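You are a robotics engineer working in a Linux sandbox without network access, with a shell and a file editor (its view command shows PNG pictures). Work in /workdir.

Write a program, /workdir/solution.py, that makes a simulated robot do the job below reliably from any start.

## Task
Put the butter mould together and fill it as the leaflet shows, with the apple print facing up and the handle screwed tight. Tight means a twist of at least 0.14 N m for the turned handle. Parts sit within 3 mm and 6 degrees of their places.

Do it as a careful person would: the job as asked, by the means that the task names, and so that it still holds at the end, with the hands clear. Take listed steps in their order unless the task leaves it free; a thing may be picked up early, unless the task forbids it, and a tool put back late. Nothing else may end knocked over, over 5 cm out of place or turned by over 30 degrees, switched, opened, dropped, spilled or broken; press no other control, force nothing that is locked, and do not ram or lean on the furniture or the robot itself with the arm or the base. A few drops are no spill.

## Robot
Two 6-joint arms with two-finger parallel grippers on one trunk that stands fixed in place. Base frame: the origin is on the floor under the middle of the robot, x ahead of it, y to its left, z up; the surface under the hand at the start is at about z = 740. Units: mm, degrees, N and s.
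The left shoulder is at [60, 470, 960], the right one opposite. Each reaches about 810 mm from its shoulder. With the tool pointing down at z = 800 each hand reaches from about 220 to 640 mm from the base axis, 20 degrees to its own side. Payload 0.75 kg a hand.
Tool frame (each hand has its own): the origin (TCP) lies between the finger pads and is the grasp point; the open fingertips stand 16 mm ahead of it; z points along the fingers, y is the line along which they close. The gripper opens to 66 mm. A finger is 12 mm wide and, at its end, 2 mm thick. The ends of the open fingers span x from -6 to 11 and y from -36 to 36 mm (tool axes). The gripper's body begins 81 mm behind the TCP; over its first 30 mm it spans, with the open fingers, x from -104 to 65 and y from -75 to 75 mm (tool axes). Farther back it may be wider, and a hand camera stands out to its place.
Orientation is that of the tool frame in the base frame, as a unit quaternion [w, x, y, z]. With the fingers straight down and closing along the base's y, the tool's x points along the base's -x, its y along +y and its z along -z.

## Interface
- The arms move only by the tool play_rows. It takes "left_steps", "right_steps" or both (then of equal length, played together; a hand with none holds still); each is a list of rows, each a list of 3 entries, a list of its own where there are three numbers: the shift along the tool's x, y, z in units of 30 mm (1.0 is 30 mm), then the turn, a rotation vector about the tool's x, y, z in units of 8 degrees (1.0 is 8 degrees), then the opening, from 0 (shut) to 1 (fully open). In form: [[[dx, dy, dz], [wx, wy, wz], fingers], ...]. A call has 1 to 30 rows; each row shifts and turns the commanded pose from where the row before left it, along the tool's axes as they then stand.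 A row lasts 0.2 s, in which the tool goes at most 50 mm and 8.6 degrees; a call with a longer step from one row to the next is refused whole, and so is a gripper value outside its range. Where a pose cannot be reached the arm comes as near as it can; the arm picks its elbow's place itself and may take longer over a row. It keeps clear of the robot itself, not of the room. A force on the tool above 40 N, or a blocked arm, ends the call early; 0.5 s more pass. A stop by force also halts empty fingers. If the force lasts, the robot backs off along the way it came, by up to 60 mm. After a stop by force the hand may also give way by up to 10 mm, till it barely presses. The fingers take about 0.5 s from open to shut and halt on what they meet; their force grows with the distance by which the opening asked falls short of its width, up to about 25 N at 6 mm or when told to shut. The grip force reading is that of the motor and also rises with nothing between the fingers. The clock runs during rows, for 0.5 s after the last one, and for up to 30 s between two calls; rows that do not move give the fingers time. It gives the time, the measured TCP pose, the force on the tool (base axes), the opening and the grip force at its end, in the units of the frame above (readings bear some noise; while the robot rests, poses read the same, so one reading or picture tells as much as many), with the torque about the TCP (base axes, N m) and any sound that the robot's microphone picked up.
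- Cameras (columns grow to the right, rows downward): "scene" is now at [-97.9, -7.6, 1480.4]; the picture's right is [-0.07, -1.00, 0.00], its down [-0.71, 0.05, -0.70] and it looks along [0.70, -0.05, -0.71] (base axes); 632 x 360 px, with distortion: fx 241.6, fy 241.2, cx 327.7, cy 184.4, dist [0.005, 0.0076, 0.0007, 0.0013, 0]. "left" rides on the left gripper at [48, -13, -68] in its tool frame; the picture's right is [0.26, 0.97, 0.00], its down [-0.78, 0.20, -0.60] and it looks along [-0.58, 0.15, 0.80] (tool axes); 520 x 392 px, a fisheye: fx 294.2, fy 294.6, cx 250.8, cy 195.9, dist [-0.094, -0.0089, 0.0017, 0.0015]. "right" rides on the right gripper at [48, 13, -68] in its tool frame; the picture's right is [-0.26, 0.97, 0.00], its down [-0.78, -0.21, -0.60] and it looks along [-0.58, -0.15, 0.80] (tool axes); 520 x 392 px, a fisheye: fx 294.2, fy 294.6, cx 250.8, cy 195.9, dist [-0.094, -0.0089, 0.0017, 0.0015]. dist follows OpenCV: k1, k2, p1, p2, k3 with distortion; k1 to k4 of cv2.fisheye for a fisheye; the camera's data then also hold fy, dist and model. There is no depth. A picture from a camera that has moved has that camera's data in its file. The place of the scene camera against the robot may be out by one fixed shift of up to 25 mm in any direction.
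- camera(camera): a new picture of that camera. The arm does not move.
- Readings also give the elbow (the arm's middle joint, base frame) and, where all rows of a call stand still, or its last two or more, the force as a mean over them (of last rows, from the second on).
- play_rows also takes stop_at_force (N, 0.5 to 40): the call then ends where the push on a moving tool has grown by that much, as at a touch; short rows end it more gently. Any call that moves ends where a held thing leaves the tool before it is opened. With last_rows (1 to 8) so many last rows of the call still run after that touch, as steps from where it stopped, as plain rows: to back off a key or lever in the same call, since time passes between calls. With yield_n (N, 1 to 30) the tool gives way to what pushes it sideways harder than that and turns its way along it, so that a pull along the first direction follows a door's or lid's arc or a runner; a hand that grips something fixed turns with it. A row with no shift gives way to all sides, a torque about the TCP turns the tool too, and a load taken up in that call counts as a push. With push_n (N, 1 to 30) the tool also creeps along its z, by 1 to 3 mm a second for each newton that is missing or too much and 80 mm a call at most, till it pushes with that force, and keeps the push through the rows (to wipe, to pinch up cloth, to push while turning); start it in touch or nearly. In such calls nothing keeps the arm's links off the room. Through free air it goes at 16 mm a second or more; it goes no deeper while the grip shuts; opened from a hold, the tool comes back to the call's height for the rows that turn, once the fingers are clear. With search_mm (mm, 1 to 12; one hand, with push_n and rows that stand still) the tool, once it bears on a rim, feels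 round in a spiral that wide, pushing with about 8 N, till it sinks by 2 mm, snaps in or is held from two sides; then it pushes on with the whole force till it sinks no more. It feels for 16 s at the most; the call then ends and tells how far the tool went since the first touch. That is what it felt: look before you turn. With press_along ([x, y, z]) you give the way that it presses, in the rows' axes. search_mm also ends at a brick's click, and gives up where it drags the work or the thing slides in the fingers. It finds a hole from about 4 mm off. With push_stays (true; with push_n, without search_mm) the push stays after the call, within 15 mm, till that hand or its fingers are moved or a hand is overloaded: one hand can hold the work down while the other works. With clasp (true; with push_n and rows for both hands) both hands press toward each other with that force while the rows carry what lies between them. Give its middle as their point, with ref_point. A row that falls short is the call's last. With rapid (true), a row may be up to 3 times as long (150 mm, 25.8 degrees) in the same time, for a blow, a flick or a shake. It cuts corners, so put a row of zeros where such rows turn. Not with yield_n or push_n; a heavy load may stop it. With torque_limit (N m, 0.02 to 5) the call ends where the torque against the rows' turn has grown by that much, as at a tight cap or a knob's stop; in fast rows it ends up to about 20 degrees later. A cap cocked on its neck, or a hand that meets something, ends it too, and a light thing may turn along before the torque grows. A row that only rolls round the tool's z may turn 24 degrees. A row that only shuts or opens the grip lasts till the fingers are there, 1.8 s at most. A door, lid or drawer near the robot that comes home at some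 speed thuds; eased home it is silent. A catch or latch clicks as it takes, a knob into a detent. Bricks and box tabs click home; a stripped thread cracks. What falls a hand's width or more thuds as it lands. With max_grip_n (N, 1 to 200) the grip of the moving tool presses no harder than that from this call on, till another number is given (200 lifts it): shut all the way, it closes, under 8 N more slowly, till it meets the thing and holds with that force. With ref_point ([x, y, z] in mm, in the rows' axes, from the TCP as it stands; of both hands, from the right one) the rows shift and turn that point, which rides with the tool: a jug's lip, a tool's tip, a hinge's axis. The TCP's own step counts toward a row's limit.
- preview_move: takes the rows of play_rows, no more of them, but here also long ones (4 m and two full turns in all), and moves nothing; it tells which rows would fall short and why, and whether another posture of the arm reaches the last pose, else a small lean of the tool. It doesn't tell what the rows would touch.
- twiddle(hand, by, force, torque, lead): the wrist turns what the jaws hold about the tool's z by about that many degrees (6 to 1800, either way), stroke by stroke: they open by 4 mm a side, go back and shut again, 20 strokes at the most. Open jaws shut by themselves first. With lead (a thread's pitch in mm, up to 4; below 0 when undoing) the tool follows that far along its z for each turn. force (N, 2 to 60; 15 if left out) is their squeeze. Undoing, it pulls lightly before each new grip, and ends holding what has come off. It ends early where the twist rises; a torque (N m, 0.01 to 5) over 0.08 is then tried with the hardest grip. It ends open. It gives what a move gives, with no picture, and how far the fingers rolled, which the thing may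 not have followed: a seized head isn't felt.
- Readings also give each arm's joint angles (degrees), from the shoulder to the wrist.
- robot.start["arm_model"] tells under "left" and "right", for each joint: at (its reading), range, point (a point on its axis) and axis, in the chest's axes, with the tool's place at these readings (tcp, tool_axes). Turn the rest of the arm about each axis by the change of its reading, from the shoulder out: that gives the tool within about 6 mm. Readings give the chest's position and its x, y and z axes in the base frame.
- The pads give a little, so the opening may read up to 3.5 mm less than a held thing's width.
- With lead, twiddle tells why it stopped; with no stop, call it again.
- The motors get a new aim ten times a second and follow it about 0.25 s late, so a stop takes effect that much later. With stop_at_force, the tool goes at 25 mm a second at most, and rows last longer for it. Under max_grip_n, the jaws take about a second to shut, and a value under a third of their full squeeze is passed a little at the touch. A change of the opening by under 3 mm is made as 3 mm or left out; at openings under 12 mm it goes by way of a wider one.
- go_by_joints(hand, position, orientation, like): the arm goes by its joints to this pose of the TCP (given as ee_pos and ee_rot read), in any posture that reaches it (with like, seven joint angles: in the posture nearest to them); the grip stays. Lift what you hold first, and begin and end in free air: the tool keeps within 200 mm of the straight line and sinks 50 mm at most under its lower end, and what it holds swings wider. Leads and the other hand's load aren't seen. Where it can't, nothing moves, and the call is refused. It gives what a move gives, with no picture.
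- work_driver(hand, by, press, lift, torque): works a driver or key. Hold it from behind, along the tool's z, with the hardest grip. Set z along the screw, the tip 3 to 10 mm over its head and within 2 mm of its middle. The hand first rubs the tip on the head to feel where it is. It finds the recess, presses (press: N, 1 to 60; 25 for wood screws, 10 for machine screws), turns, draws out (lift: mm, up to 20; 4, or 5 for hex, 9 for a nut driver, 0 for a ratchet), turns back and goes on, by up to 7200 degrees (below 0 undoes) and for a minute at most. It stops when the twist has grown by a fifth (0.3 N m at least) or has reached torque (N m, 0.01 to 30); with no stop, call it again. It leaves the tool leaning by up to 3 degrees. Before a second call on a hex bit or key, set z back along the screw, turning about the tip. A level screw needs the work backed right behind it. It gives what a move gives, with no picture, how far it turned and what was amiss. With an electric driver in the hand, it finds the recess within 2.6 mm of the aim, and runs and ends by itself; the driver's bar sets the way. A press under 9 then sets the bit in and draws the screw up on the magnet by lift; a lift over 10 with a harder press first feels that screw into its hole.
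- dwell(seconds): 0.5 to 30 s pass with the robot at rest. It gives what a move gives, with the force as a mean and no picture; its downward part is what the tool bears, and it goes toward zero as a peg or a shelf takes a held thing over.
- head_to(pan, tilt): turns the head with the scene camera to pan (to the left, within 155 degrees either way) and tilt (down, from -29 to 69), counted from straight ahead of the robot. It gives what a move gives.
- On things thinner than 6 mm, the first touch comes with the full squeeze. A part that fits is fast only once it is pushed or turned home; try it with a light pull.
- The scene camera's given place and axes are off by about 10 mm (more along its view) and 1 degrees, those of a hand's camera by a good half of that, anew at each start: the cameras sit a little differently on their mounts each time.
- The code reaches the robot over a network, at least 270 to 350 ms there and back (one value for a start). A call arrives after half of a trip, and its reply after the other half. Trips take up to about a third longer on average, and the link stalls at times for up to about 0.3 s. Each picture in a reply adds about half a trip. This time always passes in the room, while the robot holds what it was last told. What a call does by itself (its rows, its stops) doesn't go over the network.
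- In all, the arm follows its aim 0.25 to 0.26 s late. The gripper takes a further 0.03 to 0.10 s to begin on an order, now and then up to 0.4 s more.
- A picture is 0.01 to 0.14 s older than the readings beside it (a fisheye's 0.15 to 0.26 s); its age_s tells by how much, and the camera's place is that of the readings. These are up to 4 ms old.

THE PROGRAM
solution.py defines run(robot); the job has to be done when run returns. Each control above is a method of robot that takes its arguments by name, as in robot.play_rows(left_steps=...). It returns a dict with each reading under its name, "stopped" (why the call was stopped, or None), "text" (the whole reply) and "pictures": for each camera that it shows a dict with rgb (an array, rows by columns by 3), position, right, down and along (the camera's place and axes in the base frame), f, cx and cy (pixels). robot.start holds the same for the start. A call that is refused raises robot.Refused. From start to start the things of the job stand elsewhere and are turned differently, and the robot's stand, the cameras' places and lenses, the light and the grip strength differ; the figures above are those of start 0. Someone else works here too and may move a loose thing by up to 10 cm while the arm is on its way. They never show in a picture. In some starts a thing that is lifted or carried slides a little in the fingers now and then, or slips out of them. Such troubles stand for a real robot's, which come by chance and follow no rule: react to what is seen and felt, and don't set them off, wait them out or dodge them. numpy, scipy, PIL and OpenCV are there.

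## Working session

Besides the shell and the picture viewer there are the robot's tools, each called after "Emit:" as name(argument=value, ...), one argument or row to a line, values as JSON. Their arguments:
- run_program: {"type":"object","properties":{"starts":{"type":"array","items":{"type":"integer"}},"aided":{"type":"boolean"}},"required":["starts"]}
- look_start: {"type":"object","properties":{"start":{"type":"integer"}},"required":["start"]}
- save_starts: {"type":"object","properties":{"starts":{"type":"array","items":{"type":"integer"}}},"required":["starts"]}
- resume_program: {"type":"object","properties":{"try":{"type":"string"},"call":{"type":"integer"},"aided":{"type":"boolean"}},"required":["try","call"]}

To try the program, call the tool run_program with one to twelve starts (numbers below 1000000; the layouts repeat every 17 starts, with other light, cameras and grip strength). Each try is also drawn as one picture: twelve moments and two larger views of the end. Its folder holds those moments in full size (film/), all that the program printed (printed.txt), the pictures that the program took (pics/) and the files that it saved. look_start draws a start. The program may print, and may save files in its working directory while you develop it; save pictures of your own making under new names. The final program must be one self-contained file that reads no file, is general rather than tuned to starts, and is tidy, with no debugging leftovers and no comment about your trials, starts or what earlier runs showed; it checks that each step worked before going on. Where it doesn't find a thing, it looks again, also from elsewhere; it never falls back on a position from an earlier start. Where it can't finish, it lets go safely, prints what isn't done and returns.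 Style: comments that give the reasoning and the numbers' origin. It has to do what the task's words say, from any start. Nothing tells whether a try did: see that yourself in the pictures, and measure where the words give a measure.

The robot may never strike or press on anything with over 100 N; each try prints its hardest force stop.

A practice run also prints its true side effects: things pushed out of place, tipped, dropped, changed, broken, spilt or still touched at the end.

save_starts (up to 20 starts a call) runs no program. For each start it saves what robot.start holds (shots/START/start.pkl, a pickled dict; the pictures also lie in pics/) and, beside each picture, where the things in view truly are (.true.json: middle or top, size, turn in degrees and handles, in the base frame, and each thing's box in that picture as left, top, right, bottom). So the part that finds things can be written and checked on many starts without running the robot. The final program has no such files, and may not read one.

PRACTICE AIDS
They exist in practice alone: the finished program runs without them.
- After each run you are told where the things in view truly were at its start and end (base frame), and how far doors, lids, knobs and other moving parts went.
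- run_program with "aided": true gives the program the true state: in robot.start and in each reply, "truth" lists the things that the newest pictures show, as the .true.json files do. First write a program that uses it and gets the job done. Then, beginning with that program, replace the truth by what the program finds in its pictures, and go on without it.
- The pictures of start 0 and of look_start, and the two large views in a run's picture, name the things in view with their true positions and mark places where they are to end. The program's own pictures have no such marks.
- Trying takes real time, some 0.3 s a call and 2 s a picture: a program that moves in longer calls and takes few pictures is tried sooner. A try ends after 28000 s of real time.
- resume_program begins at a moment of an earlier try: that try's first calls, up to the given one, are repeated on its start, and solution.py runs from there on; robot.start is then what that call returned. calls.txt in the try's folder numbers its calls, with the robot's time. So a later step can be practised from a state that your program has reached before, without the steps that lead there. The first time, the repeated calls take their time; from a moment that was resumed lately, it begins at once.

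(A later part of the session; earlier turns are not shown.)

Emit:
run_program(
  starts=[145,146,147,148,149,150,152,153,154,155,168],
)

```text
start 145: the program ran to its end; ended at 1857 s after 545 calls; force stops 0; side effects: none; picture: runs/047_start145/film.png
truly, at the start (base frame, mm): mould base middle [552.0, 60.0, 756.0], turned -87.0 degrees; apple print board middle [287.0, 219.0, 746.0], turned -94.0 degrees; grooved side middle [502.0, 346.0, 786.0], turned -123.0 degrees; end board middle [610.0, -139.0, 781.0], turned -11.0 degrees; mould clamp middle [395.0, -377.0, 759.0], turned -128.0 degrees; grooved side middle [549.0, 315.0, 786.0], turned 57.0 degrees; end board middle [661.0, -148.0, 781.0], turned -11.0 degrees; mould clamp middle [742.0, -282.0, 759.0], turned -42.0 degrees; butter block middle [409.0, 129.0, 762.0], turned -58.0 degrees; pressing board middle [287.0, 436.0, 755.0], turned 30.0 degrees; turned handle middle [548.0, -133.0, 757.0], turned -123.0 degrees; long rack middle [525.0, 330.0, 750.0], turned -123.0 degrees; butter slate middle [445.0, -170.0, 743.0], turned -90.0 degrees
truly, at the end (base frame, mm): mould base middle [295.0, -25.0, 756.0], turned -77.0 degrees; grooved side middle [260.0, -32.0, 792.0], turned -77.0 degrees; end board middle [282.0, 31.0, 797.0], turned -78.0 degrees; mould clamp middle [279.0, 48.0, 824.0], turned 103.0 degrees; grooved side middle [330.0, -17.0, 792.0], turned 103.0 degrees; end board middle [307.0, -81.0, 797.0], turned -78.0 degrees; mould clamp middle [311.0, -97.0, 824.0], turned -77.0 degrees; pressing board middle [295.0, -25.0, 835.0], turned -80.0 degrees; turned handle middle [295.0, -25.0, 857.0], turned -85.0 degrees
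[151] AGAIN side [-1.4 -1.1 4.3 0.2 2.5 0.4]
[192] AGAIN side [1.4 0.9 4.5 -0.1 -2.4 0.1]
The mould is put together and filled, and its handle is tight.

start 146: the program ran to its end; ended at 1711 s after 529 calls; force stops 0; side effects: none; picture: runs/047_start146/film.png
truly, at the start (base frame, mm): mould base middle [541.0, 56.0, 756.0], turned 86.0 degrees; apple print board middle [365.0, 60.0, 746.0], turned -70.0 degrees; grooved side middle [524.0, 318.0, 786.0], turned -89.0 degrees; end board middle [622.0, -138.0, 781.0], turned -3.0 degrees; mould clamp middle [447.0, -394.0, 759.0], turned -60.0 degrees; grooved side middle [580.0, 318.0, 786.0], turned 91.0 degrees; end board middle [674.0, -140.0, 781.0], turned -3.0 degrees; mould clamp middle [421.0, -290.0, 759.0], turned -122.0 degrees; butter block middle [410.0, -121.0, 768.0], turned 158.0 degrees; pressing board middle [385.0, 284.0, 755.0], turned 67.0 degrees; turned handle middle [545.0, -294.0, 757.0], turned -112.0 degrees; butter slate middle [450.0, -150.0, 743.0], turned -110.0 degrees
truly, at the end (base frame, mm): mould base middle [330.0, 16.0, 756.0], turned -167.0 degrees; grooved side middle [338.0, -18.0, 792.0], turned 13.0 degrees; end board middle [275.0, 4.0, 797.0], turned 13.0 degrees; mould clamp middle [403.0, 34.0, 824.0], turned -167.0 degrees; grooved side middle [323.0, 52.0, 792.0], turned -167.0 degrees; end board middle [386.0, 30.0, 797.0], turned 13.0 degrees; mould clamp middle [259.0, 1.0, 824.0], turned -167.0 degrees; pressing board middle [330.0, 17.0, 835.0], turned -169.0 degrees; turned handle middle [330.0, 17.0, 857.0], turned -155.0 degrees
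[299] AGAIN clamp [1.4 1.3 7.2 0.6 -0.6 -0.2]
The mould is put together and filled, and its handle is tight.

start 147: the program ran to its end; ended at 2102 s after 618 calls; force stops 0; side effects: none; picture: runs/047_start147/film.png
truly, at the start (base frame, mm): mould base middle [449.0, 53.0, 756.0], turned -178.0 degrees; apple print board middle [451.0, 317.0, 746.0], turned 7.0 degrees; grooved side middle [564.0, 354.0, 786.0], turned -105.0 degrees; end board middle [568.0, -199.0, 781.0], turned 3.0 degrees; mould clamp middle [664.0, -327.0, 759.0], turned 95.0 degrees; grooved side middle [618.0, 340.0, 786.0], turned 75.0 degrees; end board middle [619.0, -197.0, 781.0], turned 3.0 degrees; mould clamp middle [566.0, -398.0, 759.0], turned -49.0 degrees; butter block middle [318.0, -191.0, 762.0], turned -145.0 degrees; pressing board middle [461.0, 496.0, 755.0], turned 108.0 degrees; turned handle middle [449.0, -62.0, 757.0], turned 72.0 degrees; butter slate middle [445.0, -170.0, 743.0], turned -90.0 degrees; short rack middle [593.0, -198.0, 750.0], turned -87.0 degrees
truly, at the end (base frame, mm): mould base middle [307.0, 9.0, 756.0], turned 91.0 degrees; grooved side middle [344.0, 10.0, 792.0], turned 91.0 degrees; end board middle [308.0, 66.0, 797.0], turned -89.0 degrees; mould clamp middle [309.0, -64.0, 824.0], turned -89.0 degrees; grooved side middle [272.0, 9.0, 792.0], turned -89.0 degrees; end board middle [309.0, -48.0, 797.0], turned -89.0 degrees; mould clamp middle [307.0, 84.0, 824.0], turned -89.0 degrees; pressing board middle [308.0, 10.0, 835.0], turned -91.0 degrees; turned handle middle [308.0, 10.0, 857.0], turned 95.0 degrees
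[134] AGAIN side [1.4 1.0 4.5 -0.2 -2.1 0.4]
[179] AGAIN side [-2.3 -1.9 5.4 0.2 2.9 0.3]
[272] AGAIN end [-0.8 0.7 27.2 0.1 0.5 -0.3]
[363] AGAIN clamp [2.6 -0.7 8.1 -0.2 -0.8 0.2]
[388] AGAIN clamp [3.8 -0.5 9.1 -0.1 -1.0 0.4]
[411] AGAIN clamp [3.9 -1.4 38.0 -0.2 -0.8 -0.4]
The mould is put together and filled, and its handle is tight.

start 148: the program ran to its end; ended at 1820 s after 561 calls; force stops 0; side effects: none; picture: runs/047_start148/film.png
truly, at the start (base frame, mm): mould base middle [487.0, 41.0, 756.0], turned -92.0 degrees; apple print board middle [339.0, 181.0, 746.0], turned 78.0 degrees; grooved side middle [570.0, 269.0, 786.0], turned -57.0 degrees; end board middle [630.0, -121.0, 781.0], turned -12.0 degrees; mould clamp middle [386.0, -363.0, 759.0], turned 138.0 degrees; grooved side middle [617.0, 299.0, 786.0], turned 123.0 degrees; end board middle [681.0, -132.0, 781.0], turned -12.0 degrees; mould clamp middle [633.0, 48.0, 759.0], turned -72.0 degrees; butter block middle [311.0, 13.0, 762.0], turned -157.0 degrees; pressing board middle [423.0, 414.0, 755.0], turned 84.0 degrees; turned handle middle [576.0, -290.0, 757.0], turned 105.0 degrees; long rack middle [593.0, 284.0, 750.0], turned -57.0 degrees; butter slate middle [445.0, -170.0, 743.0], turned -90.0 degrees; short rack middle [655.0, -127.0, 750.0], turned -102.0 degrees
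truly, at the end (base frame, mm): mould base middle [329.0, 1.0, 756.0], turned -15.0 degrees; grooved side middle [320.0, -33.0, 792.0], turned -15.0 degrees; end board middle [274.0, 16.0, 797.0], turned -15.0 degrees; mould clamp middle [400.0, -18.0, 824.0], turned 165.0 degrees; grooved side middle [338.0, 36.0, 792.0], turned 165.0 degrees; end board middle [384.0, -14.0, 797.0], turned -15.0 degrees; mould clamp middle [258.0, 20.0, 824.0], turned 165.0 degrees; butter block middle [329.0, 3.0, 798.0], turned -14.0 degrees; pressing board middle [329.0, 1.0, 835.0], turned -17.0 degrees; turned handle middle [329.0, 1.0, 857.0], turned 167.0 degrees
[306] TROUBLE stopped in row 7 (left hand): the held thing left the tool; the commanded pose is now the measured one
[378] TROUBLE stopped in row 13 (right hand): the held thing left the tool; the commanded pose is now the measured one
The mould is put together and filled, and its handle is tight.

start 149: the program ran to its end; ended at 1850 s after 550 calls; force stops 3, the hardest at 40 N; side effects: none; picture: runs/047_start149/film.png
truly, at the start (base frame, mm): mould base middle [568.0, 59.0, 756.0], turned -6.0 degrees; apple print board middle [356.0, 81.0, 746.0], turned -175.0 degrees; grooved side middle [507.0, 331.0, 786.0], turned -94.0 degrees; end board middle [556.0, -173.0, 781.0], turned 24.0 degrees; mould clamp middle [419.0, -312.0, 759.0], turned 78.0 degrees; grooved side middle [562.0, 327.0, 786.0], turned 86.0 degrees; end board middle [604.0, -152.0, 781.0], turned 24.0 degrees; mould clamp middle [600.0, -285.0, 759.0], turned 19.0 degrees; butter block middle [281.0, -69.0, 762.0], turned -110.0 degrees; pressing board middle [402.0, 342.0, 755.0], turned 74.0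 degrees; turned handle middle [520.0, -305.0, 757.0], turned -138.0 degrees; butter slate middle [445.0, -170.0, 743.0], turned -90.0 degrees; short rack middle [580.0, -163.0, 750.0], turned -66.0 degrees; long rack middle [535.0, 329.0, 750.0], turned -94.0 degrees
truly, at the end (base frame, mm): mould base middle [283.0, -43.0, 756.0], turned -89.0 degrees; grooved side middle [319.0, -43.0, 792.0], turned 90.0 degrees; end board middle [283.0, 14.0, 797.0], turned 90.0 degrees; mould clamp middle [283.0, 32.0, 824.0], turned 90.0 degrees; grooved side middle [247.0, -43.0, 792.0], turned -90.0 degrees; end board middle [283.0, -100.0, 797.0], turned -90.0 degrees; mould clamp middle [283.0, -116.0, 824.0], turned 90.0 degrees; butter block middle [283.0, -41.0, 798.0], turned 91.0 degrees; pressing board middle [283.0, -41.0, 835.0], turned -91.0 degrees; turned handle middle [283.0, -41.0, 857.0], turned -91.0 degrees
[115] FORCE stopped in row 9 ( left [-47.0 53.1 63.1 34.1 42.3 -61.8]
[118] FORCE stopped in row 5 ( left [-47.0 52.7 62.7 33.7 44.6 -60.4]
[119] FORCE stopped in row 10  left [-47.0 52.4 62.8 33.1 45.0 -59.3]
[327] AGAIN clamp [1.8 -1.2 6.1 0.3 -0.6 -0.5]
The mould is put together and filled, and its handle is tight.

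start 150: the program ran to its end; ended at 1522 s after 462 calls; force stops 0; side effects: none; picture: runs/047_start150/film.png
truly, at the start (base frame, mm): mould base middle [517.0, 34.0, 756.0], turned 164.0 degrees; apple print board middle [457.0, 332.0, 746.0], turned -63.0 degrees; grooved side middle [585.0, 245.0, 786.0], turned -70.0 degrees; end board middle [632.0, -193.0, 781.0], turned -32.0 degrees; mould clamp middle [582.0, -338.0, 759.0], turned 70.0 degrees; grooved side middle [637.0, 264.0, 786.0], turned 110.0 degrees; end board middle [676.0, -220.0, 781.0], turned -32.0 degrees; mould clamp middle [303.0, -179.0, 759.0], turned -168.0 degrees; butter block middle [470.0, -190.0, 769.0], turned -164.0 degrees; pressing board middle [289.0, 317.0, 755.0], turned -140.0 degrees; turned handle middle [419.0, -416.0, 757.0], turned -166.0 degrees; butter slate middle [466.0, -151.0, 743.0], turned -107.0 degrees; short rack middle [654.0, -206.0, 750.0], turned -122.0 degrees; long rack middle [611.0, 254.0, 750.0], turned -70.0 degrees
truly, at the end (base frame, mm): mould base middle [328.0, -13.0, 756.0], turned 134.0 degrees; grooved side middle [302.0, -38.0, 792.0], turned -46.0 degrees; end board middle [368.0, -55.0, 797.0], turned -46.0 degrees; mould clamp middle [380.0, -67.0, 824.0], turned 134.0 degrees; grooved side middle [354.0, 12.0, 792.0], turned 134.0 degrees; end board middle [289.0, 28.0, 797.0], turned -46.0 degrees; mould clamp middle [277.0, 40.0, 824.0], turned 134.0 degrees; pressing board middle [327.0, -13.0, 835.0], turned -48.0 degrees; turned handle middle [327.0, -13.0, 857.0], turned 135.0 degrees
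[162] AGAIN side [2.9 -0.5 5.2 -0.1 -3.1 0.1]
The mould is put together and filled, and its handle is tight.

start 152: the program ran to its end; ended at 1896 s after 563 calls; force stops 0; side effects: none; picture: runs/047_start152/film.png
truly, at the start (base frame, mm): mould base middle [360.0, 108.0, 756.0], turned -65.0 degrees; apple print board middle [593.0, 12.0, 746.0], turned 72.0 degrees; grooved side middle [594.0, 250.0, 786.0], turned -86.0 degrees; end board middle [563.0, -192.0, 781.0], turned 3.0 degrees; mould clamp middle [664.0, -153.0, 759.0], turned 176.0 degrees; grooved side middle [650.0, 254.0, 786.0], turned 94.0 degrees; end board middle [614.0, -189.0, 781.0], turned 3.0 degrees; mould clamp middle [638.0, -308.0, 759.0], turned -122.0 degrees; butter block middle [376.0, -377.0, 762.0], turned -62.0 degrees; pressing board middle [491.0, 482.0, 755.0], turned -158.0 degrees; turned handle middle [485.0, -333.0, 757.0], turned 123.0 degrees; butter slate middle [445.0, -170.0, 743.0], turned -90.0 degrees; short rack middle [589.0, -190.0, 750.0], turned -87.0 degrees
truly, at the end (base frame, mm): mould base middle [294.0, -34.0, 756.0], turned -74.0 degrees; grooved side middle [260.0, -43.0, 792.0], turned -74.0 degrees; end board middle [310.0, -88.0, 797.0], turned 106.0 degrees; mould clamp middle [274.0, 38.0, 824.0], turned -74.0 degrees; grooved side middle [329.0, -23.0, 792.0], turned 106.0 degrees; end board middle [279.0, 22.0, 797.0], turned -74.0 degrees; mould clamp middle [315.0, -104.0, 824.0], turned -74.0 degrees; pressing board middle [295.0, -32.0, 835.0], turned 104.0 degrees; turned handle middle [295.0, -32.0, 857.0], turned -72.0 degrees
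[88] TROUBLE the right arm cannot reach
[105] TROUBLE the right arm cannot reach
[113] LOST print
[202] AGAIN side [-5.9 -1.0 5.6 -0.2 3.2 0.7]
The mould is put together and filled, and its handle is tight.

start 153: the program ran to its end; ended at 1890 s after 589 calls; force stops 0; side effects: none; picture: runs/047_start153/film.png
truly, at the start (base frame, mm): mould base middle [554.0, -38.0, 756.0], turned 99.0 degrees; apple print board middle [392.0, 120.0, 746.0], turned 152.0 degrees; grooved side middle [603.0, 261.0, 786.0], turned -103.0 degrees; end board middle [534.0, -257.0, 781.0], turned -22.0 degrees; mould clamp middle [594.0, -395.0, 759.0], turned -104.0 degrees; grooved side middle [658.0, 248.0, 786.0], turned 77.0 degrees; end board middle [583.0, -277.0, 781.0], turned -22.0 degrees; mould clamp middle [573.0, -486.0, 759.0], turned 89.0 degrees; butter block middle [359.0, -119.0, 762.0], turned 77.0 degrees; pressing board middle [485.0, 362.0, 755.0], turned -132.0 degrees; turned handle middle [660.0, -269.0, 757.0], turned -129.0 degrees; butter slate middle [445.0, -270.0, 743.0], turned -90.0 degrees; short rack middle [559.0, -267.0, 750.0], turned -112.0 degrees; long rack middle [631.0, 254.0, 750.0], turned -103.0 degrees
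truly, at the end (base frame, mm): mould base middle [328.0, -10.0, 756.0], turned 135.0 degrees; grooved side middle [303.0, -35.0, 792.0], turned -46.0 degrees; end board middle [369.0, -51.0, 797.0], turned -46.0 degrees; mould clamp middle [380.0, -63.0, 824.0], turned -46.0 degrees; grooved side middle [355.0, 15.0, 792.0], turned 134.0 degrees; end board middle [289.0, 31.0, 797.0], turned -46.0 degrees; mould clamp middle [277.0, 43.0, 824.0], turned 134.0 degrees; pressing board middle [329.0, -10.0, 835.0], turned 132.0 degrees; turned handle middle [329.0, -10.0, 857.0], turned -31.0 degrees
[82] TROUBLE the base is not where it was
[90] LOST base
[156] TROUBLE stopped in row 7 (left hand): the held thing left the tool; the commanded pose is now the measured one
[226] AGAIN side [2.8 -1.0 5.0 -0.1 -3.0 0.0]
[270] TROUBLE the end is not seen in its seat
[311] STRAIGHTEN left
The mould is put together and filled, and its handle is tight.

start 154: the program ran to its end; ended at 1814 s after 556 calls; force stops 0; side effects: none; picture: runs/047_start154/film.png
truly, at the start (base frame, mm): mould base middle [437.0, 31.0, 756.0], turned 19.0 degrees; apple print board middle [381.0, 293.0, 746.0], turned 98.0 degrees; grooved side middle [500.0, 330.0, 786.0], turned -105.0 degrees; end board middle [594.0, -162.0, 781.0], turned 22.0 degrees; mould clamp middle [596.0, 86.0, 759.0], turned 178.0 degrees; grooved side middle [554.0, 315.0, 786.0], turned 75.0 degrees; end board middle [642.0, -142.0, 781.0], turned 22.0 degrees; mould clamp middle [246.0, -109.0, 759.0], turned 134.0 degrees; butter block middle [740.0, -382.0, 762.0], turned -139.0 degrees; pressing board middle [394.0, 482.0, 755.0], turned -42.0 degrees; turned handle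 middle [364.0, -219.0, 757.0], turned -16.0 degrees; butter slate middle [445.0, -170.0, 743.0], turned -90.0 degrees; short rack middle [618.0, -152.0, 750.0], turned -68.0 degrees; long rack middle [527.0, 322.0, 750.0], turned -105.0 degrees
truly, at the end (base frame, mm): mould base middle [335.0, 25.0, 756.0], turned -15.0 degrees; grooved side middle [345.0, 59.0, 792.0], turned 164.0 degrees; end board middle [280.0, 40.0, 797.0], turned -16.0 degrees; mould clamp middle [407.0, 4.0, 824.0], turned 164.0 degrees; grooved side middle [326.0, -10.0, 792.0], turned -16.0 degrees; end board middle [390.0, 9.0, 797.0], turned -15.0 degrees; mould clamp middle [264.0, 44.0, 824.0], turned -16.0 degrees; pressing board middle [335.0, 24.0, 835.0], turned -17.0 degrees; turned handle middle [335.0, 24.0, 857.0], turned -13.0 degrees
[74] TROUBLE stopped in row 7 (left hand): the held thing left the tool; the commanded pose is now the measured one
[91] TROUBLE the base is not where it was
[99] LOST base
[458] AGAIN handle [2.0 3.0 9.6 0.7 -0.4 -0.1]
The mould is put together and filled, and its handle is tight.

start 155: the program ran to its end; ended at 1722 s after 529 calls; force stops 0; side effects: none; picture: runs/047_start155/film.png
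truly, at the start (base frame, mm): mould base middle [552.0, 33.0, 756.0], turned -169.0 degrees; apple print board middle [331.0, 20.0, 746.0], turned 58.0 degrees; grooved side middle [542.0, 339.0, 786.0], turned -66.0 degrees; end board middle [548.0, -178.0, 781.0], turned 3.0 degrees; mould clamp middle [662.0, -231.0, 759.0], turned 15.0 degrees; grooved side middle [592.0, 363.0, 786.0], turned 114.0 degrees; end board middle [600.0, -176.0, 781.0], turned 3.0 degrees; mould clamp middle [639.0, -389.0, 759.0], turned 39.0 degrees; butter block middle [362.0, -192.0, 766.0], turned 37.0 degrees; pressing board middle [402.0, 300.0, 755.0], turned 23.0 degrees; turned handle middle [537.0, -388.0, 757.0], turned -117.0 degrees; butter slate middle [446.0, -161.0, 743.0], turned -75.0 degrees; short rack middle [574.0, -177.0, 750.0], turned -87.0 degrees
truly, at the end (base frame, mm): mould base middle [317.0, -14.0, 756.0], turned -60.0 degrees; grooved side middle [348.0, 3.0, 792.0], turned 120.0 degrees; end board middle [346.0, -64.0, 797.0], turned 120.0 degrees; mould clamp middle [279.0, 50.0, 824.0], turned -60.0 degrees; grooved side middle [286.0, -33.0, 792.0], turned -60.0 degrees; end board middle [289.0, 34.0, 797.0], turned -60.0 degrees; mould clamp middle [354.0, -79.0, 824.0], turned 120.0 degrees; pressing board middle [317.0, -16.0, 835.0], turned -62.0 degrees; turned handle middle [317.0, -16.0, 857.0], turned -54.0 degrees
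[324] TROUBLE the clamp is not seen in its seat
The mould is put together and filled, and its handle is tight.

start 168: the program ran to its end; ended at 1887 s after 559 calls; force stops 0; side effects: none; picture: runs/047_start168/film.png
truly, at the start (base frame, mm): mould base middle [488.0, 69.0, 756.0], turned -88.0 degrees; apple print board middle [632.0, 210.0, 746.0], turned -5.0 degrees; grooved side middle [588.0, 354.0, 786.0], turned -92.0 degrees; end board middle [530.0, -111.0, 781.0], turned -3.0 degrees; mould clamp middle [592.0, -226.0, 759.0], turned -22.0 degrees; grooved side middle [644.0, 352.0, 786.0], turned 88.0 degrees; end board middle [582.0, -113.0, 781.0], turned -3.0 degrees; mould clamp middle [477.0, -364.0, 759.0], turned -74.0 degrees; butter block middle [312.0, -28.0, 762.0], turned -172.0 degrees; pressing board middle [333.0, 415.0, 755.0], turned -100.0 degrees; turned handle middle [650.0, -330.0, 757.0], turned -50.0 degrees; butter slate middle [445.0, -170.0, 743.0], turned -90.0 degrees; short rack middle [556.0, -112.0, 750.0], turned -93.0 degrees
truly, at the end (base frame, mm): mould base middle [295.0, -39.0, 756.0], turned -91.0 degrees; grooved side middle [259.0, -38.0, 792.0], turned -91.0 degrees; end board middle [296.0, 18.0, 797.0], turned -92.0 degrees; mould clamp middle [297.0, 35.0, 823.0], turned -91.0 degrees; grooved side middle [330.0, -40.0, 792.0], turned 89.0 degrees; end board middle [294.0, -96.0, 797.0], turned -92.0 degrees; mould clamp middle [293.0, -112.0, 823.0], turned -91.0 degrees; pressing board middle [295.0, -37.0, 835.0], turned 88.0 degrees; turned handle middle [295.0, -37.0, 857.0], turned -91.0 degrees
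[110] TROUBLE the print is not where it was
[118] LOST print
[193] AGAIN side [-2.2 -1.1 4.9 0.5 2.8 -0.2]
[233] AGAIN side [4.9 0.9 7.6 -0.1 -2.1 0.2]
[343] AGAIN clamp [1.9 -0.3 6.9 0.0 -0.6 -0.1]
The mould is put together and filled, and its handle is tight.
```

```bash
cd /workdir && ls && ls dev && wc -l solution.py src/* && cat dev/final.py
```

```text
__pycache__
ck60.pkl
ck80.pkl
dev
pics
runs
shots
solution.py
src
start0
tmp
b.sh
ba.py
ba2.py
bi.py
build.py
cal1.py
cal2.py
cl.py
cl2.py
cmp.py
crops.py
dbg.py
ed.py
f1.py
fc.py
fd.py
final.py
fing.py
fr1.py
fz.py
fz2.py
hb.py
hc.py
hr.py
hs.py
hx.py
jl.py
k1.py
k2.py
kin.py
kin0.py
lay.py
lk.py
ln.py
ls.py
mem.py
mk.py
mk2.py
models0.py
mont.py
n.sh
nc.py
note.py
ov.py
p1.py
p2.py
raw.py
rec.py
rect.py
replay.py
res.sh
rk.py
rp.py
same.py
show.py
sl.py
slips.py
snd.py
sol.py
st1.py
st2.py
st3.py
sv.py
t1.py
t2.py
t3.py
t4.py
t5.py
t6.py
t7.py
t8.py
t9.py
tf.py
tr.py
vis0.py
x_1.py
x_2.py
x_3.py
x_4.py
x_5.py
x_6.py
x_7.py
x_8.py
x_band.py
x_survey.py
x_truth.py
xlib.py
  2458 solution.py
   133 src/a_geometry.py
   179 src/b_shapes.py
   169 src/c_vision.py
   310 src/d_world.py
   288 src/e_find.py
   191 src/f_arm.py
   293 src/g_plan.py
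   556 src/h_job.py
   267 src/i_steps.py
  4844 total
"builds the final solution.py: the sources without notes"
import ast,glob,sys
s=''.join(open(p).read() for p in sorted(glob.glob('/workdir/src/[a-y]_*.py'))).rstrip()+'\n'
lines=s.split('\n');drop={i for i,l in enumerate(lines) if l.endswith('#D')}
for n in ast.walk(ast.parse(s)):
    if isinstance(n,ast.Expr) and isinstance(n.value,ast.Call) and getattr(n.value.func,'id','') in('note','checkpoint'):
        drop|=set(range(n.lineno-1,n.end_lineno))
s='\n'.join(l for i,l in enumerate(lines) if i not in drop)
tree=ast.parse(s)
open(sys.argv[1] if len(sys.argv)>1 else '/workdir/solution.py','w').write(s)
# unused names
import collections,re
words=collections.Counter(re.findall(r'\w+',s))
for n in ast.walk(tree):
    if isinstance(n,(ast.FunctionDef,ast.ClassDef)) and words[n.name]<2 and not n.name.startswith('__'): print('unused def',n.name)
    if isinstance(n,ast.FunctionDef):
        st={x.id for x in ast.walk(n) if isinstance(x,ast.Name) and isinstance(x.ctx,ast.Store)}|{a.arg for a in n.args.args}
        ld={x.id for x in ast.walk(n) if isinstance(x,ast.Name) and isinstance(x.ctx,ast.Load)}
        if st-ld-{'_','self'}: print('unused in',n.name,st-ld-{'_','self'})
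    if isinstance(n,ast.Attribute) and isinstance(n.ctx,ast.Store) and len(re.findall(r'\.'+n.attr+r'\b',s))<2: print('unused attr',n.attr)
    if isinstance(n,ast.Name) and isinstance(n.ctx,ast.Store) and words[n.id]<2: print('unused name',n.id)
print(len(s.split('\n')),'lines; longest',max(map(len,s.split('\n'))),'over 130:',sum(len(l)>130 for l in s.split('\n')))
```

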